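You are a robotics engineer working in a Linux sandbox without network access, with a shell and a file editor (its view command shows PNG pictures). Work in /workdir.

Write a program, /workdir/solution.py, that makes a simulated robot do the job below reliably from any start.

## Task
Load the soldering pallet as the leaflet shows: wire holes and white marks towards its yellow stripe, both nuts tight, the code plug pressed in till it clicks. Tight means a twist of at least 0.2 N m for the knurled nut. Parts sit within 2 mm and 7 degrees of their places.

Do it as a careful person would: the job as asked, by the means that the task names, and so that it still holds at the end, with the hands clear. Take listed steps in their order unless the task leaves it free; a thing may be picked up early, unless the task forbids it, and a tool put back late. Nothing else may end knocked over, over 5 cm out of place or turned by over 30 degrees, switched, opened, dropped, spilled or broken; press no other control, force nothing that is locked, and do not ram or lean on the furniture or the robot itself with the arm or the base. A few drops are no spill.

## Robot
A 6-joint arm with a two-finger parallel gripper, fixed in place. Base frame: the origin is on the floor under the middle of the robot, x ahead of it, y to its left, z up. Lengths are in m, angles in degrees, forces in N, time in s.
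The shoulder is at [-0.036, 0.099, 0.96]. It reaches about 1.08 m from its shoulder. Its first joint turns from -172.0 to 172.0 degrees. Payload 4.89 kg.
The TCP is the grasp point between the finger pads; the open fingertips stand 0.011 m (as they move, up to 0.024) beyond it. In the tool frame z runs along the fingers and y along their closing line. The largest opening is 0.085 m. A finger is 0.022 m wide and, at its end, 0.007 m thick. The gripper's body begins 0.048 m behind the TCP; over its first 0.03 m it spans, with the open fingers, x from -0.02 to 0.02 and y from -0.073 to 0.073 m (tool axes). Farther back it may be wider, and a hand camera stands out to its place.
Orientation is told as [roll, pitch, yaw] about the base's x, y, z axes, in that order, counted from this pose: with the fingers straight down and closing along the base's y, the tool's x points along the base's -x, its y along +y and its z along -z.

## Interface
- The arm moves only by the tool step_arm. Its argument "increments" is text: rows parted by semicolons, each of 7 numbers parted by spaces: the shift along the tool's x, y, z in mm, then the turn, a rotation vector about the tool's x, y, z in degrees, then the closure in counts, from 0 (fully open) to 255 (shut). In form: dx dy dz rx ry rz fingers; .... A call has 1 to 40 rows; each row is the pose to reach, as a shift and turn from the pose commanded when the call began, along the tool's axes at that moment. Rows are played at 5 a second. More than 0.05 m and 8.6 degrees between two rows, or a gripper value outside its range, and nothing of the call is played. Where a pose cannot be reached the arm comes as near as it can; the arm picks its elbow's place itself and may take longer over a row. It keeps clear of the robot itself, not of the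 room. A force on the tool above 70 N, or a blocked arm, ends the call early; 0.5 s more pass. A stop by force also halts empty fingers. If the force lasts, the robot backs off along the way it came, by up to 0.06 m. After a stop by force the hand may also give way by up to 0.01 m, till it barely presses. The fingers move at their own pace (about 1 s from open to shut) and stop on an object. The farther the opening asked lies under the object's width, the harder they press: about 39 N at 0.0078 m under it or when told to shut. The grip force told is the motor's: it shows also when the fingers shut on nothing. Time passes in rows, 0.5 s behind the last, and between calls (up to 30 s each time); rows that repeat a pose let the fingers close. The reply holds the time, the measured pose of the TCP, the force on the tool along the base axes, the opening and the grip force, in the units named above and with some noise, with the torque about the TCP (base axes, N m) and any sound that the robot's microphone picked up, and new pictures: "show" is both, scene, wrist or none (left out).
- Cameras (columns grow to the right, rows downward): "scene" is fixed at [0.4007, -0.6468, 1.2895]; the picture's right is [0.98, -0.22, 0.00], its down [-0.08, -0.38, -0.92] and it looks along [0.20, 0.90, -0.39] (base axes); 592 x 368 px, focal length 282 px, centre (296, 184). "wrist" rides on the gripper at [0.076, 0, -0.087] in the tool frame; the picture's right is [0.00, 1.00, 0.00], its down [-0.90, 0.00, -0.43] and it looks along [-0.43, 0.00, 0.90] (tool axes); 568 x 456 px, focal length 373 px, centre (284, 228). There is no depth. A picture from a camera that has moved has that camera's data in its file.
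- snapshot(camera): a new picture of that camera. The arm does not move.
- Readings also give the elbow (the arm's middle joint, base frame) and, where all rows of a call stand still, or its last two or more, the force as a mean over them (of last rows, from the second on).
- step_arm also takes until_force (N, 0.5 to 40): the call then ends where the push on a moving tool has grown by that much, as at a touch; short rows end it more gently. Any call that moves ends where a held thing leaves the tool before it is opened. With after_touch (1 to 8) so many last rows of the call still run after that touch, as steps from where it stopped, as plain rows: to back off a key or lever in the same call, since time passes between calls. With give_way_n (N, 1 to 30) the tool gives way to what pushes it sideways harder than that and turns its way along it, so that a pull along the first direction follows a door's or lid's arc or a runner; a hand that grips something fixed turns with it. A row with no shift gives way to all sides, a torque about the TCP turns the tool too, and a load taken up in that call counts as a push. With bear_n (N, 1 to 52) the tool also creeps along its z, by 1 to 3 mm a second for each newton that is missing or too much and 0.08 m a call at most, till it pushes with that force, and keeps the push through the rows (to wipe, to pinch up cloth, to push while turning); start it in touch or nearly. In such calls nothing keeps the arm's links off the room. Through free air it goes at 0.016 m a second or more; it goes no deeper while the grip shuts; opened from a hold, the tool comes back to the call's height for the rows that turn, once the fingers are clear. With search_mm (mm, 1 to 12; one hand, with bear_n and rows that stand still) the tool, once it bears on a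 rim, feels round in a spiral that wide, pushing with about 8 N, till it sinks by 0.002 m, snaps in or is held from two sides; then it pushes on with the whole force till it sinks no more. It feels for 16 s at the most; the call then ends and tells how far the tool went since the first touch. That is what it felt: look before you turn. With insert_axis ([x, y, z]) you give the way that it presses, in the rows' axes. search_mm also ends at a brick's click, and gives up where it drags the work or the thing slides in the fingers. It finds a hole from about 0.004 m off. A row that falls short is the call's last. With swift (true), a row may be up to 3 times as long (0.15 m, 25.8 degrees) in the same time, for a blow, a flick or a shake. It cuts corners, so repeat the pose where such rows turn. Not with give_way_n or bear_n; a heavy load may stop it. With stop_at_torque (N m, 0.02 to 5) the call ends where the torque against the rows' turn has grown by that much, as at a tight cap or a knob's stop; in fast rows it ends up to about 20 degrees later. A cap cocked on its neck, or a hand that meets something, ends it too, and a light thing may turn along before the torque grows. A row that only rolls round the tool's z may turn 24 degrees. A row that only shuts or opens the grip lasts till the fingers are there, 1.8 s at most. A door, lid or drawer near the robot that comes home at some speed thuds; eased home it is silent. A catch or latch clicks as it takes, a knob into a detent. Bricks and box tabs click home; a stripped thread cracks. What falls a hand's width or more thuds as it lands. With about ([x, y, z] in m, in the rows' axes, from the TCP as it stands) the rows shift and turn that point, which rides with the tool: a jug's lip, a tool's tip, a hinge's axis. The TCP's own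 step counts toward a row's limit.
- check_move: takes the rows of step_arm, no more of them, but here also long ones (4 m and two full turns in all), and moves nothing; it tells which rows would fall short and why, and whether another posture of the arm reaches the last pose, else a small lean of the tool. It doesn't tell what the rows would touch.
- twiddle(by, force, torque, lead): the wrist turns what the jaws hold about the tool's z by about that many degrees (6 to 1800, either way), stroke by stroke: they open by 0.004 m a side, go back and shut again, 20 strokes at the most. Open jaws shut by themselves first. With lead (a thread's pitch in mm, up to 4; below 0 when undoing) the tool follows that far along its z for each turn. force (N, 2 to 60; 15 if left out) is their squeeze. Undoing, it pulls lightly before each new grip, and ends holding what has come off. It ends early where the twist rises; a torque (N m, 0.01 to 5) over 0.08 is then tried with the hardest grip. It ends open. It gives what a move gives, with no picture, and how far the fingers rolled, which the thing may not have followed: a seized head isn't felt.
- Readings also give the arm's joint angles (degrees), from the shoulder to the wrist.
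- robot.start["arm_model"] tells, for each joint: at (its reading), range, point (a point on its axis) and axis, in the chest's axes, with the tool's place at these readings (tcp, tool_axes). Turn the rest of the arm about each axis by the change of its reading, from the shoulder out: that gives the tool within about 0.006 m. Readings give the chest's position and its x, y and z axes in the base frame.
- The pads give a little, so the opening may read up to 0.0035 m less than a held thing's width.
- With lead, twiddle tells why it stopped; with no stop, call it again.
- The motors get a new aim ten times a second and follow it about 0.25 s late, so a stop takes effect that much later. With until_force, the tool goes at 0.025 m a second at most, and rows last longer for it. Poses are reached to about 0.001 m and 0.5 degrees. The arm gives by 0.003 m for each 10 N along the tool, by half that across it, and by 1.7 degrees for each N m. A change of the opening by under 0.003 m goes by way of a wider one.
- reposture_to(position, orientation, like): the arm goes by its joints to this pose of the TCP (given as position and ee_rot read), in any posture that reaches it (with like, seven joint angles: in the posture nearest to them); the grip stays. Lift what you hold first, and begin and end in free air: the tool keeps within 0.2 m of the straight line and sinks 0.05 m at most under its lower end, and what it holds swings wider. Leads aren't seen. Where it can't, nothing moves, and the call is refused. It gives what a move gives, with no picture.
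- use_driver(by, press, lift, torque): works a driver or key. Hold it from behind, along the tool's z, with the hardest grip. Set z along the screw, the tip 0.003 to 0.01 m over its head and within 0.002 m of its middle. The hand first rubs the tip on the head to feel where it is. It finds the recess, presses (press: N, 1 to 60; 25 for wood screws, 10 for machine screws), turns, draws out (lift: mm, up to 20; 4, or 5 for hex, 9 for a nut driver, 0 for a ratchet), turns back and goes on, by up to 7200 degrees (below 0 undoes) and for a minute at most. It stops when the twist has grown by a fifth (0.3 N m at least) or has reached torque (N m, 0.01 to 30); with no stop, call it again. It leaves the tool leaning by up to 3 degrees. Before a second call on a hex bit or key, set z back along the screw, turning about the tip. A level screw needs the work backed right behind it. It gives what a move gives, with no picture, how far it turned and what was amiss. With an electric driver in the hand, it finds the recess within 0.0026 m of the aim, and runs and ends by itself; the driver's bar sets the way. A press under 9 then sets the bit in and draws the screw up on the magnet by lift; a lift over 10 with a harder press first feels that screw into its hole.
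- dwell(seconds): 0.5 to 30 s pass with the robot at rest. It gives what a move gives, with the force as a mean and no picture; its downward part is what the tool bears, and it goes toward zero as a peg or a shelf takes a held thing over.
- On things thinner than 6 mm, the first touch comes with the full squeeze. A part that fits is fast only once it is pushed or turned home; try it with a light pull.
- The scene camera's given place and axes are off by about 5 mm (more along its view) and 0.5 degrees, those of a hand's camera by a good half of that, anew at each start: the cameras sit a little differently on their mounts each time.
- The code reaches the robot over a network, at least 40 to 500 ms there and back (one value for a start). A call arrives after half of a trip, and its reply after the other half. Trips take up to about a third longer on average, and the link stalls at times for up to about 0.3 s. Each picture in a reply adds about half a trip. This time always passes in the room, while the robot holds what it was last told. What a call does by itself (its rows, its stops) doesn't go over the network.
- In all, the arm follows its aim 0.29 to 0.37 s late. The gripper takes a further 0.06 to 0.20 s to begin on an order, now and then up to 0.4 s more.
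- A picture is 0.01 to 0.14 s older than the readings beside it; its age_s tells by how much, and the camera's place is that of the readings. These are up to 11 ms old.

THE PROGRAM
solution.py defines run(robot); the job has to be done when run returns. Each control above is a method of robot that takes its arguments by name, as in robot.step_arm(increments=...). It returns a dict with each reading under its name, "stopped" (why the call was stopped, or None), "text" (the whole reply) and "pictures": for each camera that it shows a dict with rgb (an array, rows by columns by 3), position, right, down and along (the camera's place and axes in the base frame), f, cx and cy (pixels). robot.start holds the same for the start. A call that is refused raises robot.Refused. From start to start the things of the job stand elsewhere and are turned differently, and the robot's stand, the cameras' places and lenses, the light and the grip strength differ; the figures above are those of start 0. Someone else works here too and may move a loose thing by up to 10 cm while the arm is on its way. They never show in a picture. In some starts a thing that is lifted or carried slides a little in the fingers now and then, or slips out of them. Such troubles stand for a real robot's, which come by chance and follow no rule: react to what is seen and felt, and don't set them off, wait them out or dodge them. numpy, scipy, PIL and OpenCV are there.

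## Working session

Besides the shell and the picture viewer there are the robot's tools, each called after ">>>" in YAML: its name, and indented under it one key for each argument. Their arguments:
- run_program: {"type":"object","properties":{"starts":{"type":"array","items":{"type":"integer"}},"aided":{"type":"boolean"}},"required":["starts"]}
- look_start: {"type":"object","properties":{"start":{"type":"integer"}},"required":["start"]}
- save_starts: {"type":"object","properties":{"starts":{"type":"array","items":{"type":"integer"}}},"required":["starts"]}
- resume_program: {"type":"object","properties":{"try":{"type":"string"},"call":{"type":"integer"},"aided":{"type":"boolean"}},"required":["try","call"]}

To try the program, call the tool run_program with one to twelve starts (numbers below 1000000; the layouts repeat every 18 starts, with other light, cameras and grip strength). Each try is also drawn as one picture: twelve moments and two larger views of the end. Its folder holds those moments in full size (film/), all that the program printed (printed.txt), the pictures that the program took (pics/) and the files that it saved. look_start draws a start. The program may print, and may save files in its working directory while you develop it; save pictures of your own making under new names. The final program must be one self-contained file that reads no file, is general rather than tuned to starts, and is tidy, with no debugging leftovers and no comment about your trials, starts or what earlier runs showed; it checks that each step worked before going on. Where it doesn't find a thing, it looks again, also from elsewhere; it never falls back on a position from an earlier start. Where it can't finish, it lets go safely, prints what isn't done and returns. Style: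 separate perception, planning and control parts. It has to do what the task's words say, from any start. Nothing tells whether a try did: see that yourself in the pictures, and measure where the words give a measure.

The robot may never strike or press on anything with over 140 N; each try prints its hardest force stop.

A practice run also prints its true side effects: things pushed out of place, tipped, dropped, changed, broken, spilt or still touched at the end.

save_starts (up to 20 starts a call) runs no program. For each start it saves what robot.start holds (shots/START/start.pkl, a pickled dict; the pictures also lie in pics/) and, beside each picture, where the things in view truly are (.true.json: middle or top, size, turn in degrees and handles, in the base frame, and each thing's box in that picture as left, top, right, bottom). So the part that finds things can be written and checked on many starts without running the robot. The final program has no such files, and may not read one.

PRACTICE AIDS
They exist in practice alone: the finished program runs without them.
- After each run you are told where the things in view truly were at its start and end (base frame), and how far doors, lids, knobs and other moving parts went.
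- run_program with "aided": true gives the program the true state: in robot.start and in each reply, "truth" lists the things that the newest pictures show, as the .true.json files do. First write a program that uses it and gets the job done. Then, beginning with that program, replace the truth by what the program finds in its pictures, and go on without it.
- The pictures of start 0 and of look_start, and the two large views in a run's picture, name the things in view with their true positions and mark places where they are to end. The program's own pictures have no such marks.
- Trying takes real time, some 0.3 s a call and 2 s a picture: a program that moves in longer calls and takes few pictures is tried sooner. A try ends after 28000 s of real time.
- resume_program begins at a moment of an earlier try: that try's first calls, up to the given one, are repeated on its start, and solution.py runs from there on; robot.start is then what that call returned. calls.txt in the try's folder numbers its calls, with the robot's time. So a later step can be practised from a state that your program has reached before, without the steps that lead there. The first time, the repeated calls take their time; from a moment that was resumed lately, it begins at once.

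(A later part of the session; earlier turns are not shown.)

```bash
cd /workdir && awk '$1>740 && $1<1700' runs/013_start9/log.txt | grep -vE "in hand|eased|over off" | cut -c1-230; for s in 12 14 17; do echo "== $s";  grep -E "twiddle|truth|started|!!|proof|bear|heard" runs/013_start$s/log.txt | cut -c1-200 | awk '$1>700' | head -32; done
```

```text
   749 identify knurled nut v[101, 102, 103] lead 0.33 e0.86 a0.77 at (-36.0 -315.9 6.6) tilt 180  true:(0.0 -0.1 0.6) tilt 180/180 yaw 131.0/-156.2
   749  pick A95  c11.3 w26 tip(-6.1 0.0 3.6) tilt 45>40 play 7/7
   772  lifted gap 26.0 grip 25
   785   touch set_down  F[-0.5, 0.1, 1.2] gap 26.0 short 7.6 
   786  let go  F[0.5, 0.0, 0.2] gap 26.0
   802 identify knurled nut v[106, 107, 108] lead 0.38 e0.80 a0.78 at (-87.3 -340.0 12.9) tilt 90  true:(0.7 -0.2 -0.1) tilt 90/90 yaw 60.0/60.2
   802  pick A20  c1.4 w26 tip(-5.6 0.0 10.7) tilt 22>47 play 7/7
   823  lifted gap 26.1 grip 35
   827   KEY out of reach, approached as far as the arm can row 16 (row 16: the arm would meet the robot's body; short by 0.001 m and 6.0 degrees)
   828   KEY out of reach, approached as far as the arm can row 1 (row 1: the arm would meet the robot's body; short by 0.001 m and 7.0 degrees)
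   829   KEY out of reach, approached as far as the arm can row 1 (row 1: the arm would meet the robot's body; short by 0.001 m and 7.0 degrees)
   829 !! Setback: there is no free way for the arm.
   830   KEY out of reach, approached as far as the arm can row 2 (row 2: the arm would meet the robot's body; short by 0.006 m and 0.0 degrees)
   831   KEY out of reach, approached as far as the arm can row 1 (row 1: the arm would meet the robot's body; short by 0.012 m and 0.0 degrees)
   844   touch set_down  F[0.5, -0.4, 0.0] gap 25.6 short 7.9 
   844  let go  F[0.4, 0.1, 0.2] gap 25.6
   867 stock v112-115 nut:1.80 plug:1.65 nut:0.00 missing []
   880 identify knurled nut v[116, 117, 118] lead 0.27 e0.88 a0.92 at (60.5 -359.1 8.8) tilt 33  true:(-0.4 -0.3 -0.2) tilt 33/33 yaw 119.0/20.9
   880  pick D  c1.4 w26 tip(-0.0 0.0 7.0) tilt 33>0 play 7/4
   900  lifted gap 25.0 grip 28
   911    truth [('bar', 0.435, 0.773, -90.0, 0), ('nut', 0.559, 0.793, -135.0, 2)]
   913   weigh -0.5 roll -142 off(-0.4 -0.7 10.1) [-0.1 -0.0 -0.3] F[-0.4, 0.5, -0.3] gap 25.0
   914   touch touch_down off(-0.5 -0.5 7.4) [-0.1 -0.0 -0.3] F[-0.9, 0.2, -0.1] gap 25.0 short 10.4 
   925   weigh -1.5 roll 169 off(-0.7 -0.5 6.4) [-0.1 -0.0 48.1] F[-2.2, -0.8, -1.1] gap 25.0
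   925   started False
   925    truth [('bar', 0.435, 0.773, -90.0, 0), ('nut', 0.559, 0.79, -87.0, 0)]
   928   touch lift off(-0.8 0.8 7.4) [0.0 -0.3 48.1] F[0.7, -0.6, -7.2] gap 25.0 short 22.0 
   928  let go off(-0.8 0.8 7.4) [0.0 -0.3 48.1] F[0.7, -0.6, -7.2] gap 25.0
   930 !! Setback: the knurled nut didn't come free.
   948 stock v125-128 plug:1.65 nut:0.00 nut:0.00 missing []
   962   pallet moved (-0.5 0.2 0.0) [-0.0 0.0 -0.1]
   962  in place clamp bar v[129, 130, 131] e0.73 a0.55 w0.88 (-1.1 -0.7 0.3) [-0.0 0.1 0.1]  true:(0.3 -0.7 -0.4) tilt 0/0 yaw -90.0/-90.1
   975 identify knurled nut v[132, 133, 134] lead 0.41 e0.90 a0.90 at (-4.7 124.0 56.0) tilt 0  true:(0.6 0.3 0.0) tilt 0/0 yaw -87.0/1.4
   989 identify knurled nut v[135, 136, 137] lead 0.27 e0.72 a0.73 at (-101.2 -241.0 28.0) tilt 90  true:(0.1 0.3 -0.0) tilt 90/90 yaw 75.0/-105.3
   989  pick A15  c1.5 w26 tip(-4.7 0.0 11.1) tilt 23>52 play 7/7
  1008  lifted gap 25.1 grip 28
  1017   KEY out of reach, approached as far as the arm can row 14 (row 14: the arm would meet the robot's body; short by 0.005 m and 0.0 degrees)
  1019   KEY out of reach, approached as far as the arm can row 3 (row 3: the arm would meet the robot's body; short by 0.004 m and 0.0 degrees)
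  1019 !! Setback: there was nothing to set the part down on.
  1035   touch set_down  F[-0.7, 0.0, 0.0] gap 25.1 short 9.2 
  1036  let go  F[1.1, 0.1, 0.2] gap 25.1
  1053 stock v142-145 plug:1.65 nut:0.00 missing []
  1068 identify knurled nut v[146, 147, 148] lead 0.28 e0.74 a0.68 at (-98.1 -240.7 27.5) tilt 90  true:(0.2 -0.4 -0.5) tilt 90/90 yaw 60.0/-120.0
  1068  pick A15  c1.6 w26 tip(-4.7 0.0 11.1) tilt 23>52 play 7/7
  1090  lifted gap 25.0 grip 28
  1101   touch set_down  F[0.0, -0.1, 0.7] gap 25.0 short 7.4 
  1102  let go  F[-0.4, 0.7, 0.5] gap 25.0
  1119 identify knurled nut v[151, 152, 153] lead 0.37 e0.82 a0.86 at (-89.2 -244.1 20.9) tilt 0  true:(0.1 0.2 -0.1) tilt 0/0 yaw 45.0/-36.8
  1119  pick D  c0.2 w26 tip(-0.0 0.0 5.0) tilt 0>0 play 7/4
  1140  lifted gap 26.2 grip 36
  1152    truth [('bar', 0.436, 0.773, -90.0, 0), ('nut', 0.311, 0.795, -150.0, 1), ('nut', 0.559, 0.79, -87.0, 0)]
  1154   weigh -0.4 roll -161 off(-0.2 -0.5 10.0) [0.0 -0.1 -0.0] F[0.3, 0.6, 0.4] gap 26.2
  1156   touch touch_down off(-0.9 -0.4 5.7) [0.1 -0.2 -0.0] F[0.5, 0.1, 0.9] gap 26.2 short 8.7 
  1167   weigh -6.0 roll 158 off(-0.9 -0.5 4.8) [0.3 0.0 40.3] F[0.4, -0.6, -6.0] gap 26.2
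  1168   started True
  1168    truth [('bar', 0.436, 0.773, -90.0, 0), ('nut', 0.312, 0.79, -108.0, 0), ('nut', 0.56, 0.79, -87.0, 0)]
  1168  let go off(-0.9 -0.5 5.1) [0.3 0.0 40.3] F[-0.3, -0.2, -0.4] gap 26.2
  1236   twiddle 1588 z 74.3 roll 147  F[0.1, 0.5, 0.3] gap 38.6 None fingers rolled: 890.0 | strokes: 6
  1236    truth [('bar', 0.436, 0.773, -90.0, 0), ('nut', 0.312, 0.787, 83.0, 0), ('nut', 0.56, 0.79, -87.0, 0)]
  1240  NOT in place knurled nut v[160] e0.58 a0.92 w0.96 (0.2 -1.7 -0.0) [0.0 0.0 -2.1]  true:(1.1 -0.7 -3.1) tilt 0/0 yaw 83.0/-90.1
  1253 identify knurled nut v[161, 162, 163] lead 0.42 e0.84 a0.91 at (-5.8 -123.2 53.2) tilt 0  true:(0.4 0.1 -0.8) tilt 0/0 yaw 83.0/-39.0
  1265   pallet moved (-0.7 -0.3 0.0) [-0.0 0.0 -0.2]
  1265  in place knurled nut v[164, 165, 166] e0.92 a0.87 w0.58 (-0.4 0.0 2.6) [0.5 0.7 1.1]  true:(0.4 -0.0 -3.1) tilt 0/0 yaw 83.0/-90.3
  1265  in place knurled nut v[164, 165, 166] e0.91 a0.80 w0.58 (-0.0 -0.0 4.9) [-0.2 0.0 -1.7]  true:(0.5 -0.0 -5.0) tilt 0/0 yaw -87.0/-90.3
  1346   twiddle 1503 z 72.8 roll 149  F[-0.4, 0.3, -0.4] gap 38.7 None fingers rolled: 1050.0 | strokes: 7
  1346    truth [('bar', 0.436, 0.773, -90.0, 0), ('nut', 0.312, 0.787, 83.0, 0), ('nut', 0.56, 0.787, -57.0, 0)]
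  1407   twiddle 676 z 72.3 roll 131  F[-0.4, 0.0, 0.4] gap 38.7 None fingers rolled: 676.0 | strokes: 5
  1407    truth [('bar', 0.436, 0.773, -90.0, 0), ('nut', 0.312, 0.785, 127.0, 0), ('nut', 0.56, 0.787, -57.0, 0)]
  1466   twiddle 720 z 71.3 roll 52  F[0.5, 0.1, 0.2] gap 39.5 the twist at the wrist rose to the torque asked fo fingers rolled: 477.0 | strokes: 5
  1466    truth [('bar', 0.436, 0.772, -90.0, 1), ('nut', 0.312, 0.784, -18.0, 0), ('nut', 0.56, 0.787, -57.0, 0)]
  1538   twiddle 720 z 72.0 roll 65  F[-0.3, 0.6, 0.3] gap 39.5 the twist at the wrist rose to the torque asked fo fingers rolled: 587.0 | strokes: 6
  1538    truth [('bar', 0.436, 0.772, -90.0, 0), ('nut', 0.312, 0.784, -17.0, 0), ('nut', 0.56, 0.785, 19.0, 0)]
  1570   twiddle 720 z 71.2 roll -37  F[-0.2, 0.6, 0.2] gap 39.5 the twist at the wrist rose to the torque asked fo fingers rolled: 0.0 | strokes: 2
  1570    truth [('bar', 0.436, 0.772, -90.0, 0), ('nut', 0.312, 0.784, -17.0, 0), ('nut', 0.56, 0.785, 19.0, 0)]
  1586   pallet moved (0.2 -0.3 -0.0) [-0.0 -0.0 -0.1]
  1586  in place knurled nut v[177, 178, 179] e0.89 a0.86 w0.59 (0.3 0.4 -0.9) [0.8 -0.5 -0.6]  true:(-0.1 -0.2 -0.1) tilt 0/0 yaw -17.0/-90.4
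  1586  in place knurled nut v[177, 178, 179] e0.86 a0.80 w0.58 (-0.1 0.2 -0.2) [-0.6 0.4 -4.8]  true:(0.4 -0.2 -0.0) tilt 0/0 yaw 19.0/-90.4
  1599 identify code plug v[180, 181, 182] lead 0.41 e0.81 a0.82 at (91.8 -101.3 16.5) tilt 0  true:(-0.5 0.5 -0.5) tilt 0/0 yaw 110.0/113.8
  1599  pick D  c0.3 w15 tip(-0.0 0.0 17.1) tilt 0>0 play 7/4
  1620  lifted gap 14.8 grip 22
  1631   touch touch_down off(0.1 -0.5 8.0) [0.1 -0.5 0.1] F[-0.1, -0.2, 0.2] gap 14.8 short 11.0 
  1633   bear (8,) off(0.0 -0.5 5.9) [-0.0 -0.2 0.1] F[-1.2, -4.3, 6.4] gap 14.8 None 
  1634   bear (12,) off(0.2 -0.5 4.2) [-0.0 -0.2 0.1] F[-1.6, -3.6, 10.9] gap 14.8 None 
  1636   KEY heard snap
  1636   bear (16,) off(0.2 -0.2 0.5) [0.0 -0.1 0.1] F[-2.2, -3.8, 12.9] gap 14.8 None heard: snap
  1638  let go off(0.2 -0.3 0.5) [-0.0 -0.2 0.1] F[0.6, -2.8, 2.8] gap 14.8
  1652   pallet moved (-0.3 0.1 0.0) [-0.0 0.0 0.0]
  1652  in place code plug v[186, 187, 188] e0.96 a0.92 w0.68 (-0.6 0.4 0.5) [1.2 0.5 24.6]  true:(0.1 -0.2 -0.9) tilt 0/0 yaw 152.0/-90.3
  1654 !! The pallet is loaded.
  1670    truth [('bar', 0.436, 0.772, -90.0, 0), ('nut', 0.312, 0.784, -17.0, 0), ('nut', 0.56, 0.785, 19.0, 0)]
  1682   STOP stopped in row 29: the torque grew by the amount asked; the commanded pose is now the measured one [0.1, 0.1, 0.3]
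  1682    proof turned 13.2 torque 0.02>-0.05 grip 35 stopped in row 29: the torque grew by the amount asked; the commanded pose is now the measured one
  1683    truth [('bar', 0.436, 0.772, -90.0, 0), ('nut', 0.312, 0.784, -17.0, 0), ('nut', 0.56, 0.785, 17.0, 0)]
  1698    truth [('bar', 0.436, 0.772, -90.0, 0), ('nut', 0.312, 0.784, -17.0, 0), ('nut', 0.56, 0.785, 17.0, 0)]
== 12
   840    truth [('bar', 0.285, 0.773, -90.0, 0), ('nut', 0.409, 0.795, 50.0, 1)]
   857   started True
   857    truth [('bar', 0.285, 0.773, -90.0, 0), ('nut', 0.409, 0.79, 87.0, 0)]
   922   twiddle 1588 z 75.1 roll 146  F[0.2, -0.2, 0.3] gap 38.5 None fingers rolled: 880.0 | strokes: 6
   922    truth [('bar', 0.285, 0.773, -90.0, 0), ('nut', 0.409, 0.787, -74.0, 0)]
   976    truth [('bar', 0.285, 0.773, -90.0, 0), ('nut', 0.16, 0.795, -153.0, 0), ('nut', 0.409, 0.787, -74.0, 0)]
   993   started True
   993    truth [('bar', 0.285, 0.773, -90.0, 0), ('nut', 0.161, 0.79, -103.0, 0), ('nut', 0.409, 0.787, -74.0, 0)]
  1059   twiddle 1596 z 76.8 roll 155  F[-0.4, -0.7, -0.4] gap 39.3 None fingers rolled: 890.0 | strokes: 6
  1059    truth [('bar', 0.285, 0.773, -90.0, 0), ('nut', 0.161, 0.787, 87.0, 0), ('nut', 0.409, 0.787, -74.0, 0)]
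  1146   twiddle 720 z 71.7 roll 6  F[0.3, 0.6, 0.0] gap 39.9 None fingers rolled: 720.0 | strokes: 6
  1146    truth [('bar', 0.285, 0.773, -90.0, 0), ('nut', 0.161, 0.785, 87.0, 0), ('nut', 0.409, 0.787, -74.0, 0)]
  1204   twiddle 720 z 70.8 roll 6  F[0.2, 0.8, 0.1] gap 39.9 None fingers rolled: 720.0 | strokes: 6
  1204    truth [('bar', 0.285, 0.772, -90.0, 1), ('nut', 0.161, 0.784, -45.0, 0), ('nut', 0.409, 0.787, -74.0, 0)]
  1267   twiddle 720 z 70.5 roll 4  F[-0.1, 0.6, 0.0] gap 38.6 None fingers rolled: 720.0 | strokes: 6
  1267    truth [('bar', 0.285, 0.772, -90.0, 1), ('nut', 0.161, 0.784, -50.0, 0), ('nut', 0.409, 0.787, -74.0, 0)]
  1330   twiddle 720 z 68.1 roll 155  F[-0.5, 0.5, -0.2] gap 38.8 None fingers rolled: 691.0 | strokes: 7
  1330    truth [('bar', 0.285, 0.772, -90.0, 1), ('nut', 0.161, 0.784, -55.0, 0), ('nut', 0.409, 0.787, -74.0, 0)]
  1335 !! Setback: the nut doesn't get tight.
  1440   twiddle 720 z 68.1 roll 88  F[0.4, 0.0, 0.6] gap 38.9 None fingers rolled: 720.0 | strokes: 5
  1440    truth [('bar', 0.285, 0.772, -90.0, 1), ('nut', 0.161, 0.784, -60.0, 0), ('nut', 0.409, 0.787, -74.0, 0)]
  1501   twiddle 720 z 68.2 roll 87  F[-1.4, 0.1, 1.1] gap 39.5 None fingers rolled: 720.0 | strokes: 5
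  1501    truth [('bar', 0.285, 0.772, -91.0, 1), ('nut', 0.161, 0.784, -65.0, 0), ('nut', 0.409, 0.787, -75.0, 0)]
  1564   twiddle 720 z 68.3 roll 86  F[1.4, 0.2, 0.1] gap 38.4 None fingers rolled: 720.0 | strokes: 5
  1564    truth [('bar', 0.285, 0.772, -91.0, 1), ('nut', 0.161, 0.784, -69.0, 0), ('nut', 0.409, 0.787, -75.0, 0)]
  1626   twiddle 720 z 68.2 roll 85  F[0.4, 0.4, 0.1] gap 38.4 None fingers rolled: 720.0 | strokes: 5
  1626    truth [('bar', 0.285, 0.772, -92.0, 1), ('nut', 0.161, 0.784, -73.0, 0), ('nut', 0.409, 0.787, -76.0, 0)]
  1630 !! Setback: the nut doesn't get tight.
  1661 !! Setback: the pallet wasn't found.
  1693 !! Setback: the pallet wasn't found.
  1725 !! Setback: the pallet wasn't found.
  1757 !! Setback: the pallet wasn't found.
== 14
   909    truth [('bar', 0.285, 0.773, 90.0, 0), ('nut', 0.409, 0.795, 128.0, 1)]
   926   started True
   926    truth [('bar', 0.285, 0.773, 90.0, 0), ('nut', 0.409, 0.79, 174.0, 0)]
   990   twiddle 1624 z 76.6 roll 153  F[-0.8, 0.9, 0.3] gap 38.3 None fingers rolled: 890.0 | strokes: 6
   990    truth [('bar', 0.285, 0.773, 90.0, 0), ('nut', 0.409, 0.787, 5.0, 0)]
  1039    truth [('bar', 0.285, 0.773, 90.0, 0), ('nut', 0.161, 0.795, -148.0, 3)]
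  1055   started True
  1055    truth [('bar', 0.286, 0.773, 90.0, 0), ('nut', 0.161, 0.79, -88.0, 0)]
  1120   twiddle 1596 z 75.4 roll 156  F[-0.2, 0.2, 1.4] gap 38.3 None fingers rolled: 890.0 | strokes: 6
  1120    truth [('bar', 0.285, 0.773, 90.0, 0), ('nut', 0.161, 0.787, 102.0, 0)]
  1196   twiddle 654 z 71.9 roll 108  F[0.5, -0.4, 0.6] gap 38.7 None fingers rolled: 654.0 | strokes: 5
  1196    truth [('bar', 0.285, 0.773, 90.0, 0), ('nut', 0.161, 0.785, 170.0, 0)]
  1258   twiddle 720 z 70.6 roll 114  F[0.0, 0.7, -0.1] gap 38.6 None fingers rolled: 720.0 | strokes: 5
  1258    truth [('bar', 0.285, 0.772, 90.0, 1), ('nut', 0.161, 0.784, -29.0, 0)]
  1317   twiddle 720 z 68.0 roll 114  F[0.0, 0.3, -0.4] gap 39.4 None fingers rolled: 720.0 | strokes: 5
  1317    truth [('bar', 0.285, 0.772, 90.0, 1), ('nut', 0.161, 0.784, -36.0, 0)]
  1375   twiddle 720 z 67.7 roll 112  F[0.7, -0.6, 0.2] gap 38.8 None fingers rolled: 720.0 | strokes: 5
  1375    truth [('bar', 0.285, 0.772, 90.0, 1), ('nut', 0.161, 0.784, -43.0, 0)]
  1435   twiddle 720 z 67.5 roll 112  F[-0.5, -0.5, -0.7] gap 38.8 None fingers rolled: 720.0 | strokes: 5
  1435    truth [('bar', 0.285, 0.772, 89.0, 1), ('nut', 0.161, 0.784, -48.0, 0)]
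  1439 !! Setback: the nut doesn't get tight.
  1532   twiddle 720 z 71.3 roll 102  F[1.1, 0.1, 0.6] gap 38.8 None fingers rolled: 720.0 | strokes: 5
  1532    truth [('bar', 0.285, 0.772, 89.0, 1), ('nut', 0.161, 0.784, -52.0, 0)]
  1592   twiddle 720 z 70.8 roll 101  F[0.2, 0.4, 0.6] gap 38.8 None fingers rolled: 720.0 | strokes: 5
  1592    truth [('bar', 0.285, 0.772, 89.0, 1), ('nut', 0.161, 0.784, -55.0, 0)]
  1649   twiddle 720 z 69.7 roll 102  F[0.2, 0.5, 0.6] gap 38.8 None fingers rolled: 720.0 | strokes: 5
  1649    truth [('bar', 0.285, 0.772, 89.0, 1), ('nut', 0.161, 0.784, -58.0, 0)]
  1719   twiddle 720 z 68.9 roll 100  F[0.2, 0.4, 0.0] gap 38.9 None fingers rolled: 720.0 | strokes: 7
  1719    truth [('bar', 0.285, 0.772, 89.0, 1), ('nut', 0.161, 0.784, -62.0, 0)]
  1724 !! Setback: the nut doesn't get tight.
  1820   twiddle 720 z 68.0 roll 103  F[-0.2, 0.5, 0.2] gap 39.0 None fingers rolled: 720.0 | strokes: 5
  1820    truth [('bar', 0.285, 0.772, 89.0, 1), ('nut', 0.161, 0.784, -65.0, 0)]
== 17
   730   bear (10,) off(2.1 -1.5 -1.7) [-0.3 -0.4 -1.9] F[7.9, 3.4, 7.5] gap 46.0 None the tool went since the first touch: [-0.0017, -0.0021, -0.0017]
  1079    truth [('bar', 0.432, 0.773, 90.0, 0), ('nut', 0.556, 0.795, -138.0, 0)]
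  1096   started True
  1096    truth [('bar', 0.432, 0.773, 90.0, 0), ('nut', 0.556, 0.79, -90.0, 0)]
  1162   twiddle 1596 z 77.3 roll 153  F[0.7, 0.7, -1.0] gap 38.0 None fingers rolled: 890.0 | strokes: 6
  1162    truth [('bar', 0.432, 0.773, 90.0, 0), ('nut', 0.556, 0.787, 102.0, 0)]
  1213    truth [('bar', 0.432, 0.773, 90.0, 0), ('nut', 0.307, 0.795, -105.0, 1), ('nut', 0.556, 0.787, 102.0, 0)]
  1230   started True
  1230    truth [('bar', 0.431, 0.773, 90.0, 0), ('nut', 0.308, 0.79, -49.0, 0), ('nut', 0.556, 0.787, 102.0, 0)]
  1296   twiddle 1604 z 77.7 roll 149  F[0.1, -0.4, -0.2] gap 37.7 None fingers rolled: 880.0 | strokes: 6
  1296    truth [('bar', 0.431, 0.773, 90.0, 0), ('nut', 0.308, 0.787, 152.0, 0), ('nut', 0.556, 0.787, 102.0, 0)]
  1393   twiddle 745 z 73.7 roll 23  F[0.1, 0.7, -0.9] gap 37.8 None fingers rolled: 745.0 | strokes: 6
  1393    truth [('bar', 0.431, 0.773, 90.0, 0), ('nut', 0.308, 0.785, 126.0, 0), ('nut', 0.556, 0.787, 102.0, 0)]
  1450   twiddle 720 z 71.2 roll 42  F[1.0, 0.4, 0.3] gap 39.2 the twist at the wrist rose to the torque asked fo fingers rolled: 480.0 | strokes: 5
  1450    truth [('bar', 0.431, 0.772, 90.0, 1), ('nut', 0.307, 0.784, -13.0, 0), ('nut', 0.555, 0.787, 102.0, 0)]
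  1538   twiddle 720 z 73.4 roll 54  F[-0.3, 0.4, 0.1] gap 38.1 None fingers rolled: 593.0 | strokes: 8
  1538    truth [('bar', 0.431, 0.772, 90.0, 0), ('nut', 0.307, 0.784, -12.0, 0), ('nut', 0.556, 0.785, 173.0, 0)]
  1567   twiddle 720 z 73.3 roll 8  F[0.1, 0.2, -0.4] gap 38.1 the twist at the wrist rose to the torque asked fo fingers rolled: 101.0 | strokes: 4
  1567    truth [('bar', 0.431, 0.772, 90.0, 0), ('nut', 0.308, 0.784, -12.0, 0), ('nut', 0.556, 0.785, 38.0, 0)]
  1601   twiddle 720 z 71.0 roll -47  F[-0.3, 0.2, 0.0] gap 39.2 the twist at the wrist rose to the torque asked fo fingers rolled: 0.0 | strokes: 2
  1601    truth [('bar', 0.431, 0.772, 90.0, 0), ('nut', 0.307, 0.784, -12.0, 0), ('nut', 0.556, 0.785, 38.0, 0)]
  1670   bear (8,) off(-0.4 -0.1 4.7) [-0.0 0.1 -0.2] F[-3.3, 0.7, 8.0] gap 15.0 None 
  1672   bear (12,) off(-0.4 0.1 4.2) [-0.0 0.1 -0.2] F[-3.4, -0.3, 11.6] gap 15.0 None 
  1674   KEY heard snap
  1674   bear (16,) off(-0.2 -0.0 0.3) [0.0 0.1 -0.2] F[-5.4, -1.5, 15.5] gap 15.0 None heard: snap
  1698 !! The pallet is loaded.
  1712    truth [('bar', 0.431, 0.772, 90.0, 0), ('nut', 0.307, 0.784, -12.0, 0), ('nut', 0.556, 0.785, 38.0, 0)]
  1716    proof turned 0.8 torque 0.06>-0.13 grip 44 stopped in row 4: the torque grew by the amount asked; the commanded pose is now the measured one
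  1718    truth [('bar', 0.431, 0.772, 90.0, 0), ('nut', 0.308, 0.784, -12.0, 0), ('nut', 0.556, 0.785, 38.0, 0)]
  1736    truth [('bar', 0.431, 0.772, 90.0, 0), ('nut', 0.308, 0.784, -12.0, 0), ('nut', 0.556, 0.785, 38.0, 0)]
  1740    proof turned 0.2 torque -0.08>-0.01 grip 44 stopped in row 3: the torque grew by the amount asked; the commanded pose is now the measured one
  1741    truth [('bar', 0.431, 0.772, 90.0, 0), ('nut', 0.308, 0.784, -12.0, 0), ('nut', 0.556, 0.785, 38.0, 0)]
```

```bash
cd /workdir && cat dev/src/30_survey.py dev/src/25_fit.py
```

```text
# ---- Finding things on the table -----------------------------------------------------

class Grid:
    """Square cells on a part of the table."""
    CELL = 2 * MM

    def __init__(self, low, high):
        self.low, self.high = np.asarray(low, float), np.asarray(high, float)
        steps = [np.arange(a, b, self.CELL, np.float32) for a, b in zip(low, high)]
        self.cells = np.stack(np.meshgrid(*steps), axis=-1)

    def at(self, layer, points):
        """A layer's values under points."""
        cells = np.round((points[..., :2] - self.low) / self.CELL).astype(int)
        cells = np.clip(cells, 0, np.array(layer.shape[::-1]) - 1)
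        return layer[cells[..., 1], cells[..., 0]]

    def footprint(self, outlines, margin):
        """1 in the cells that lie within the margin of any set of points, seen from above."""
        mask = np.zeros(self.cells.shape[:2], np.uint8)
        for points in outlines:
            cells = np.round((points[:, :2] - self.low) / self.CELL).astype(np.int32)
            cv2.fillConvexPoly(mask, cv2.convexHull(cells), 1)
        return cv2.dilate(mask, np.ones((2 * round(margin / self.CELL) + 1,) * 2, np.uint8))


class Chart(Grid):
    """The table from above, pieced together from views."""

    def __init__(self, views, low, high):
        super().__init__(low, high)
        self.views = views

    def layer(self, paints, height):
        """How surely each cell shows one of the paints at that height over the table."""
        points = np.dstack([self.cells, np.full(self.cells.shape[:2], TABLE + height)])
        total, weight = 0.0, np.float32(0.05)
        for view in self.views:
            pixels = view.project(points).astype(np.float32)
            clear = lookup(view.clear, pixels)
            total += clear * (1 + np.max([view.evidence(p, pixels) for p in paints], axis=0)) / 2
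            weight += clear
        return total / weight

    def patches(self, layer, size, rim, step, count, apart=0.75):
        """Level poses of the rectangles that stand out most from a rim around them."""
        inner, outer = (tuple(int(round(side / self.CELL)) | 1 for side in sides)
                        for sides in (size, np.add(size, 2 * rim)))
        side = int(np.hypot(*layer.shape))
        found = []
        for heading in np.arange(0, 180, step):
            warp = cv2.getRotationMatrix2D(np.array(layer.shape[::-1]) / 2, heading, 1)
            warp[:, 2] += (side - np.array(layer.shape[::-1])) / 2
            turned = cv2.warpAffine(layer, warp, (side, side))
            core, whole = (cv2.boxFilter(turned, -1, box, normalize=False) for box in (inner, outer))
            score = core / np.prod(inner) - 0.8 * (whole - core) / (np.prod(outer) - np.prod(inner))
            peaks = np.argwhere((score == cv2.dilate(score, np.ones((7, 7)))) & (score > 0.15))
            cells = np.c_[peaks[:, ::-1], np.ones(len(peaks))] @ cv2.invertAffineTransform(warp).T
            found += [(score[tuple(peak)], heading, self.low + self.CELL * cell)
                      for peak, cell in zip(peaks, cells)]
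        kept = []
        for _, heading, place in sorted(found, key=lambda item: -item[0]):
            T = pose(turn(Z, heading), [*place, TABLE])
            if all(np.any(np.abs((inverse(other) @ T)[:2, 3]) > apart * np.asarray(size)) for other in kept):
                kept.append(T)
            if len(kept) == count:
                break
        return kept


def piece_areas(mask):
    """For each cell of a mask, the number of cells in the connected piece that it belongs to."""
    pieces = ndimage.label(mask)[0]
    return np.bincount(pieces.ravel(), mask.ravel())[pieces]


def near(things, point, reach):
    return [thing for thing in things
            if np.linalg.norm(thing.centre - point) < thing.shape.radius + reach]


def best_views(views, point, count):
    """The nearest views that have the point well inside the picture."""
    around = 14 * np.array([[[0, 0], [1, 1], [1, -1], [-1, 1], [-1, -1]]])
    showing = [view for view in views if lookup(view.clear, view.project(point) + around).all()]
    return sorted(showing, key=lambda view: np.linalg.norm(view.eye - point))[:count]


def stand(shape, seeds, views, shift=8 * MM, spin=10, screens=()):
    """The best fit of a shape that stands on the table, from rough poses."""
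    seeds, scores = climb(shape, np.array(seeds), views, shift, spin, most=1500, freedom=LEVEL)
    return refine(shape, seeds[np.argmax(scores)], views, STANDING, screens)


def find_standing(shape, chart, screens=(), area=1):
    """The fit of a large thing that stands on the table, within that area; or None."""
    paints = np.unique(shape.spots.paints[shape.spots.areas > 1e-5])
    layer, size = chart.layer(paints, shape.bulk.high) * area, np.ptp(shape.bulk.outline, axis=0)
    places = [T for T in chart.patches(layer, size, 10 * MM, 6, 8, apart=0.15)
              if all(thing.depth(T[None, :3, 3] + 2 * MM * Z) < 0 for thing in screens)]
    fits = [stand(shape, [T, T @ pose(turn(Z, 180.0))], chart.views, screens=screens)
            for T in places[:4]]
    return max((fit for fit in fits if fit.score > 0.5), key=lambda fit: fit.score, default=None)


def find_leaflet(views, point):
    """The leaflet that leans away from the robot behind a point of the table."""
    offsets = np.array(list(product(np.arange(0.08, 0.3, 0.02), np.arange(-0.12, 0.13, 0.04), [0])))
    seeds = pose(turn(Z, -90.0), [*point[:2], TABLE] + offsets)
    seeds = seeds[np.argsort(-agreement(LEAFLET, seeds, views))[:4]]
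    return Thing(LEAFLET, stand(LEAFLET, seeds, views, 15 * MM, 4).pose)


@dataclass
class Sign:
    """How a part shows on the chart: a patch of its paints, at one of some heights."""
    paints: tuple
    heights: tuple
    size: tuple
    rim: float
    step: float = 180       # between the headings that are tried


SIGNS = {BAR: Sign(("metal",), (0.012, 0.025), (0.272, 0.016), 0.01, 2),
         BOARD: Sign(("green", "gold"), (0.014, 0.003), (0.046, 0.064), 0.008, 10),
         NUT: Sign(("gold",), (0.01, 0.024), (0.02, 0.02), 0.012),
         TERMINAL: Sign(("green",), (0.012,), (0.014, 0.014), 0.014),
         RELAY: Sign(("blue", "near blue"), (0.012,), (0.016, 0.016), 0.014),
         PLUG: Sign(("red",), (0.022,), (0.012, 0.012), 0.014)}


def unexplained(shape, chart, known, anywhere):
    """The cells where a part's colour isn't due to a known thing.

    With `anywhere`, only the leaflets and the parts of the same kind count."""
    def explains(thing, prism):
        if prism.paint not in SIGNS[shape].paints or prism.sphere[1] < 7 * MM:
            return prism.paint == "sheet"
        return thing.shape is shape or not (anywhere or thing.shape is BOARD and prism.flat)

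    return 1 - chart.footprint([apply(thing.pose, prism.corners) for thing in known
                                for prism in thing.shape.prisms if explains(thing, prism)], 4 * MM)


def likely_places(shape, chart, area, count, known, anywhere):
    """Rough poses of the patches that look most like a part."""
    sign, places = SIGNS[shape], []
    for height in sign.heights:
        layer = chart.layer(sign.paints, height) * area
        if shape is BOARD:
            bars = chart.footprint([thing.corners for thing in known if thing.shape is BAR], 6 * MM)
            layer = np.where(bars, cv2.morphologyEx(layer, cv2.MORPH_CLOSE, np.ones((15, 15))), layer)
        if sign.size[0] < 0.03 and not anywhere:
            large = piece_areas(layer > 0.45) * chart.CELL ** 2 > 1400 * MM ** 2
            layer *= ~ndimage.binary_dilation(large, iterations=3)
        places += [shifted(T, height * Z)
                   for T in chart.patches(layer, sign.size, sign.rim, sign.step, count)]
    return places


def find_parts(shape, chart, count, known, decoys=(), anywhere=False):
    """Up to `count` parts of one kind that are neither known already nor known to be decoys."""
    sign, area, found = SIGNS[shape], unexplained(shape, chart, known, anywhere), []

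    def apart(point, things, by):
        return all(np.linalg.norm(point - thing.centre) > by for thing in things if thing.shape is shape)

    for T in likely_places(shape, chart, area, count + 2, known, anywhere):
        point, views = T[:3, 3], best_views(chart.views, T[:3, 3], 9 if shape is BAR else 4)
        if views and apart(point, found, min(sign.size[1], 0.03)):
            fit = search(shape, point, views, near(known, point, shape.radius + 0.03), T[:3, 0])[0]
            found.append(Thing(shape, fit.pose, fit.merit))
    kept = []
    for thing in sorted(found, key=lambda thing: -thing.merit):
        if (thing.merit > 0.8 and chart.at(area, thing.centre) and apart(thing.centre, decoys, 6 * MM)
                and apart(thing.centre, known + kept, 0.7 * min(sign.size))):
            kept.append(thing)
    return kept[:count]


class Surface:
    """A level surface that parts may be set down on, from a mask of its free cells."""

    def __init__(self, grid, free, height):
        self.grid = grid
        self.room = cv2.distanceTransform(np.pad(free, 1), cv2.DIST_L2, 5)[1:-1, 1:-1] * grid.CELL
        spots = grid.cells[::5, ::5][self.room[::5, ::5] > 0.025]
        self.spots = np.c_[spots, np.full(len(spots), height)]

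    def space(self, points):
        """How far points are from the nearest thing, seen from above."""
        return self.grid.at(self.room, points)


class Tabletop(Grid):
    """How far the table reaches, and where it is bare."""

    def __init__(self, chart):
        super().__init__(chart.low, chart.high)
        layer = blur(chart.layer(("table",), 0.0), 2)
        areas = piece_areas(layer > 0.85)
        cells = self.cells[areas >= 0.15 * areas.max()]
        corners = np.array(list(product(*zip(cells.min(axis=0), cells.max(axis=0)))))
        self.extent = self.footprint([corners], 6 * MM)
        self.bare = (layer > 0.5) & self.extent

    def free_surfaces(self, things):
        """The bare table between the things, and the free tops of the two blocks."""
        corners = np.vstack([thing.corners for thing in things])
        levels = [(TABLE, self.bare & self.footprint([corners[corners[:, 2] < TABLE + 4 * MM]], 0))]
        levels += [(thing.corners[:, 2].max(), self.footprint([thing.corners], 12 * MM))
                   for thing in things if thing.shape in BLOCKS]
        surfaces = []
        for height, free in levels:
            higher = [thing.corners for thing in things if thing.corners[:, 2].max() > height + 0.5 * MM]
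            surfaces.append(Surface(self, free & (1 - self.footprint(higher, 0)), height))
        return surfaces


# ---- Fitting a shape to pictures -----------------------------------------------------

# How far a fit may move a thing: along three axes in metres, and about them in degrees.
FREE = (0.02, 0.02, 0.02, 30, 30, 30)
LYING = (0.02, 0.02, 0.02, 1e-3, 1e-3, 30)
STANDING = (0.02, 0.02, 1e-6, 1e-3, 1e-3, 30)
NUDGED = (MM, MM, 1e-6, 1e-3, 1e-3, 0.3)
SUNK = (0.0001, 0.0003, 0.004, 0.05, 0.05, 0.3)
SUNK_OR_SWUNG = (0.0003, 0.0003, 0.004, 0.5, 10, 1)
SLID = (0.004, 0.0003, 0.004, 1, 10, 1)

# Which of those six ways a search may try.
ANYHOW, ON_A_FACE, LEVEL = (1, 1, 1, 1, 1, 1), (1, 1, 1, 0, 0, 1), (1, 1, 0, 0, 0, 1)


@lru_cache
def samples(shape, most):
    """Some of a shape's spots for each paint: columns (x, y, z, 1) and planes scaled by area."""
    spots, groups = shape.spots, {}
    kept = np.random.default_rng(0).permutation(len(spots.points))[:most]
    points = np.c_[spots.points, np.ones(len(spots.points))]
    planes = np.c_[spots.normals, -np.sum(spots.normals * spots.points, axis=1)] * spots.areas[:, None]
    for paint in np.unique(spots.paints[kept]):
        mine = kept[spots.paints[kept] == paint]
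        groups[paint] = points[mine].T.astype(np.float32), planes[mine].T.astype(np.float32)
    return groups


def agreement(shape, poses, views, most=400):
    """For each pose, roughly: the area that looks as the shape would, less the area that doesn't."""
    score, shown, backs = np.zeros(len(poses)), np.zeros(len(poses)), inverse(poses)
    for view in views:
        rows = (inverse(view.pose) @ poses)[:, :3].reshape(-1, 4).astype(np.float32)
        eyes = (backs @ view.pose[:, 3]).astype(np.float32)
        for paint, (points, planes) in samples(shape, most).items():
            local = np.swapaxes((rows @ points).reshape(len(poses), 3, -1), 1, 2)
            weights = np.maximum(eyes @ planes, 0) / np.maximum(local[..., 2], 0.05)
            score += np.sum(weights * view.evidence(paint, view.pixels(local)), axis=1)
            shown += weights.sum(axis=1)
    sunk = TABLE - 1.2 * MM - apply(poses, shape.corners)[..., 2].min(axis=1)
    return score - shown * 0.04 * np.maximum(sunk / MM, 0)


def unhidden(shape, T, points, view, screens):
    """Which of a shape's points the view shows, past the fingers, itself and other things."""
    world = apply(T, points)
    seen = lookup(view.clear, view.project(world)[None])[0] > 0
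    seen[seen] = ~shape.hides(points[seen], apply(inverse(T), view.eye))
    for thing in screens:
        seen[seen] = ~thing.hides(world[seen], view.eye)
    return seen


def coverage(shape, T, views, screens=()):
    """Agreeing less disagreeing area, the area shown, and the area that faces the views."""
    spots, totals = shape.spots, np.zeros(3)
    for view in views:
        facing = np.sum(unit(apply(inverse(T), view.eye) - spots.points) * spots.normals, axis=1)
        weights = np.maximum(facing, 0) * spots.areas
        seen = (facing > 0) & unhidden(shape, T, spots.points, view, screens)
        for paint in np.unique(spots.paints[seen]):
            mine = seen & (spots.paints == paint)
            pixels = view.project(apply(T, spots.points[mine]))
            totals[0] += weights[mine] @ view.evidence(paint, pixels[None])[0]
        totals[1:] += weights[seen].sum(), weights.sum()
    return totals


def climb(shape, poses, views, shift, spin, rounds=14, tries=24, most=400, freedom=ANYHOW):
    """Improves each pose by random steps that shrink. Gives the poses and their scores."""
    random = np.random.default_rng(0)
    centring = pose(position=shape.middle)
    poses = poses @ centring
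    lengths = np.maximum(np.linalg.norm((shape.high - shape.low) * (1 - np.eye(3)), axis=1), 0.02)
    spins = np.radians(spin) * lengths.min() / lengths
    for size in np.geomspace(1, 0.08, rounds):
        steps = random.normal(size=(len(poses), tries, 6)) * size
        steps *= random.random(steps.shape) < 0.6
        steps[:, 0] = 0
        steps[..., :3] *= shift
        steps[..., 3:] = (steps[..., 3:] * spins) @ np.swapaxes(poses[:, :3, :3], 1, 2)
        trials = nudged(np.repeat(poses, tries, axis=0), (steps * freedom).reshape(-1, 6))
        scores = agreement(shape, trials @ inverse(centring), views, most).reshape(len(poses), tries)
        poses = trials.reshape(len(poses), tries, 4, 4)[np.arange(len(poses)), scores.argmax(axis=1)]
    return poses @ inverse(centring), scores.max(axis=1)


@dataclass
class Matches:
    """Points on a shape's edges, each with the line in a picture that it should lie on."""
    view: View
    points: np.ndarray
    normals: np.ndarray
    offsets: np.ndarray
    weights: np.ndarray
    paints: np.ndarray


def match_edges(shape, T, view, reach, screens=()):
    """Looks for the shape's visible edges within `reach` pixels of where they should be."""
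    edges, eye = shape.edges, apply(inverse(T), view.eye)
    facing = np.einsum("nkj,nj->nk", edges.normals, unit(eye - edges.points))
    outline = facing.min(axis=1) < 0.08
    bend = angle(edges.normals[:, 0], edges.normals[:, 1])
    crease = ~outline & (bend > 45)
    kept = (facing.max(axis=1) > 0.08) & (outline | crease | (bend < 1))
    kept &= ~np.isin(edges.paints, ("pin", "table"))
    kept &= ~outline | (bend > 45) | (facing.min(axis=1) > -0.4)
    kept &= unhidden(shape, T, edges.points, view, screens)
    if not kept.any():
        return None
    points, tangents = edges.points[kept], edges.tangents[kept]
    pixels = view.project(apply(T, points))
    along = unit(view.project(apply(T, points + 1e-4 * tangents)) - pixels)
    turned = np.where(facing[kept, 0] >= facing[kept, 1], 1, -1) * np.where(bend[kept] < 1, 0, 1)
    normals = along[:, ::-1] * [-1, 1] * np.where(turned < 0, -1, 1)[:, None]

    steps = np.arange(-reach - 2, reach + 2.1, 0.5)
    lines = pixels[:, None] + steps[:, None] * normals[:, None]
    profile = np.mean([lookup(view.rgb, lines + shift * along[:, None]) for shift in (-1, 0, 1)], axis=0)
    change = np.linalg.norm((profile[:, 6:-2] - profile[:, 2:-6]) * view.camera.gains, axis=-1)
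    inside = np.zeros(lines.shape[:2])
    for paint in np.unique(edges.paints[kept]):
        mine = edges.paints[kept] == paint
        inside[mine] = (view.evidence(paint, lines[mine]) + 1) / 2
    leaving = np.where(crease[kept, None], 0.3 * inside[:, :-8] * inside[:, 8:],
                       np.clip(inside[:, :-8] - inside[:, 8:], 0, 1))
    steps = steps[4:-4]
    peaks = (change == ndimage.maximum_filter1d(change, 3, axis=1)) & (np.abs(steps) < reach)
    strength = peaks * change / (change + 25) * (0.15 + leaving)
    best = np.argmax(strength * np.exp(-0.5 * (steps / reach) ** 2), axis=1).clip(1, len(steps) - 2)
    rows = np.arange(len(best))
    before, at, after = (change[rows, best + i] for i in (-1, 0, 1))
    shift = steps[best] + 0.25 * np.clip((after - before) / (2 * at - before - after + 1e-6), -1, 1)
    return Matches(view, points, normals, np.sum(pixels * normals, axis=1) + shift,
                   strength[rows, best], edges.paints[kept])


def edge_errors(T, matches):
    """Pixel errors, and their change with the pose and with the camera's mount."""
    view, world = matches.view, apply(T, matches.points)
    local = apply(inverse(view.pose), world)
    errors = matches.offsets - np.sum(view.pixels(local) * matches.normals, axis=1)
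    slope = np.c_[matches.normals, -np.sum(matches.normals * local[:, :2], axis=1) / local[:, 2]]
    slope *= view.f / local[:, 2:]
    outer = slope @ view.pose[:3, :3].T
    return errors, np.c_[outer, np.cross(world - T[:3, 3], outer), -slope, -np.cross(local, slope)]


@dataclass
class Fit:
    """A pose, with the share of edges and of area that bear it out."""
    pose: np.ndarray
    edges: float
    area: float
    shown: float
    in_view: float
    merit: float = 0.0

    @property
    def score(self):
        return self.edges + self.area


def refine(shape, T, views, spread=FREE, screens=(), reaches=(5, 3, 2), axes=np.eye(3), calibrate=False):
    """Lays the shape's edges onto those in the views.

    `spread` is how far the pose may be off: along the three axes, and in degrees about
    them. With `calibrate`, the camera's mount is corrected as well."""
    spread = block_diag(axes * spread[:3], axes * np.radians(spread[3:]),
                        np.diag([0.004] * 3 + [0.01] * 3) * calibrate)
    moved, support = np.zeros(12), 0.0
    for reach in reaches:
        found = [m for m in (match_edges(shape, T, view, reach, screens) for view in views) if m]
        if not found:
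            break
        trust = np.concatenate([m.weights for m in found])
        for scale in (0.6 * reach, 0.4 * reach, 0.3 * reach, 0.25 * reach):
            errors, slopes = map(np.concatenate, zip(*[edge_errors(T, m) for m in found]))
            weights = trust / (1 + (errors / scale) ** 2) ** 2
            slopes = slopes @ spread
            step = np.linalg.solve(slopes.T @ (weights[:, None] * slopes) + np.eye(12),
                                   slopes.T @ (weights * errors) - moved)
            moved += step
            step = spread @ step
            T = nudged(T, step[:6])
            if calibrate:
                views[0].camera.mount = views[0].camera.mount @ nudged(pose(), step[6:])
        _, kind, counts = np.unique(np.concatenate([m.paints for m in found]),
                                    return_inverse=True, return_counts=True)
        support = np.average((np.abs(errors) < 1) & (trust > 0.06), weights=counts[kind] ** -0.5)
    score, shown, facing = coverage(shape, T, views, screens)
    return Fit(T, support, score / max(shown, 1e-9), shown, shown / max(facing, 1e-9))


def resting_turns(shape, up, step=15.0):
    """The rotations with which the shape lies with that direction up, at each heading."""
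    headings = np.arange(0, 1 if shape.round and abs(up[2]) == 1 else 360, step)
    return turn(Z, headings) @ turn_onto(up, Z)


def look_alikes(shape, T):
    """The poses in which the bulk of the shape would fill nearly the same space."""
    corners = shape.bulk.corners
    turns, size = [np.eye(3), turn(X, 180.0)], np.ptp(corners, axis=0)
    if not shape.round:
        turns = [R for R in Rotation.create_group("O").as_matrix()
                 if np.abs(np.abs(R) @ size - size).max() < 9 * MM]
    centre = pose(position=corners.mean(axis=0))
    return T @ centre @ pose(np.array(turns)) @ inverse(centre)


def best_apart(shape, poses, scores, count):
    """The best poses that are turned clearly differently from each other."""
    kept = []
    for T in poses[np.argsort(-scores)]:
        if len(kept) < count and all(shape.turn_between(T, other) > 25 for other in kept):
            kept.append(T)
    return np.array(kept)


def rank(shape, poses, views, screens=()):
    """Fits from these first guesses, the likeliest first."""
    fits = [refine(shape, T, views, screens=screens) for T in poses]
    usual = max(np.median([fit.shown for fit in fits]), 1e-9)
    for fit in fits:
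        sunk = max(TABLE - apply(fit.pose, shape.corners)[:, 2].min(),
                   *[thing.depth(apply(fit.pose, shape.spots.points)).max() for thing in screens], 0)
        lying = angle(shape.rests @ fit.pose[:3, :3].T, Z).min() < 5
        fit.merit = (fit.edges + fit.area * min(fit.shown / usual, 1.1) + 0.04 * lying
                     - 0.04 * np.clip(sunk / MM - 1.5, 0, 10))
    return sorted(fits, key=lambda fit: -fit.merit)


def search(shape, point, views, screens, heading):
    """The fits of a shape that lies anyhow close to a point, the likeliest first.

    For a board or the bar, the x axis is taken to lie roughly along the heading."""
    centring = pose(position=-shape.middle)
    guesses, tumbled = [], Rotation.random(150, 0).as_matrix()
    resting = [resting_turns(shape, up) for up in shape.rests]
    if shape in (BOARD, BAR):
        ways = turn_onto(X, heading) @ turn(Z, np.array([0.0] if len(shape.twins) > 1 else [0.0, 180.0]))
        tumbled = np.concatenate([way @ turn(X, np.arange(15.0, 360, 30)) for way in ways])
        resting = [ways @ turn(X, np.degrees(np.arctan2(up[1], up[2]))) for up in shape.rests]
        guesses = list(pose(np.concatenate(resting), point) @ centring)
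    for turns in resting + [tumbled]:
        seeds, scores = climb(shape, pose(turns, point) @ centring, views, 5 * MM, 0, rounds=5, tries=8)
        free = turns is tumbled
        seeds = best_apart(shape, seeds, scores, 8 if free else 2)
        guesses += list(climb(shape, seeds, views, 3 * MM, 15, freedom=ANYHOW if free else ON_A_FACE)[0])
    fits = rank(shape, guesses, views, screens)
    seeds, scores = climb(shape, look_alikes(shape, fits[0].pose), views, 1.5 * MM, 0, rounds=5)
    fits += rank(shape, seeds[np.argsort(-scores)[:4]], views, screens)
    fits = rank(shape, best_apart(shape, np.array([fit.pose for fit in fits]),
                                  np.array([fit.merit for fit in fits]), 4), views, screens)
    if shape.radius > 0.1:
        slides = pose(position=np.arange(-28, 29, 4)[:, None] * MM * X)
        fits[0] = rank(shape, fits[0].pose @ slides, views, screens)[0]
    return fits
```

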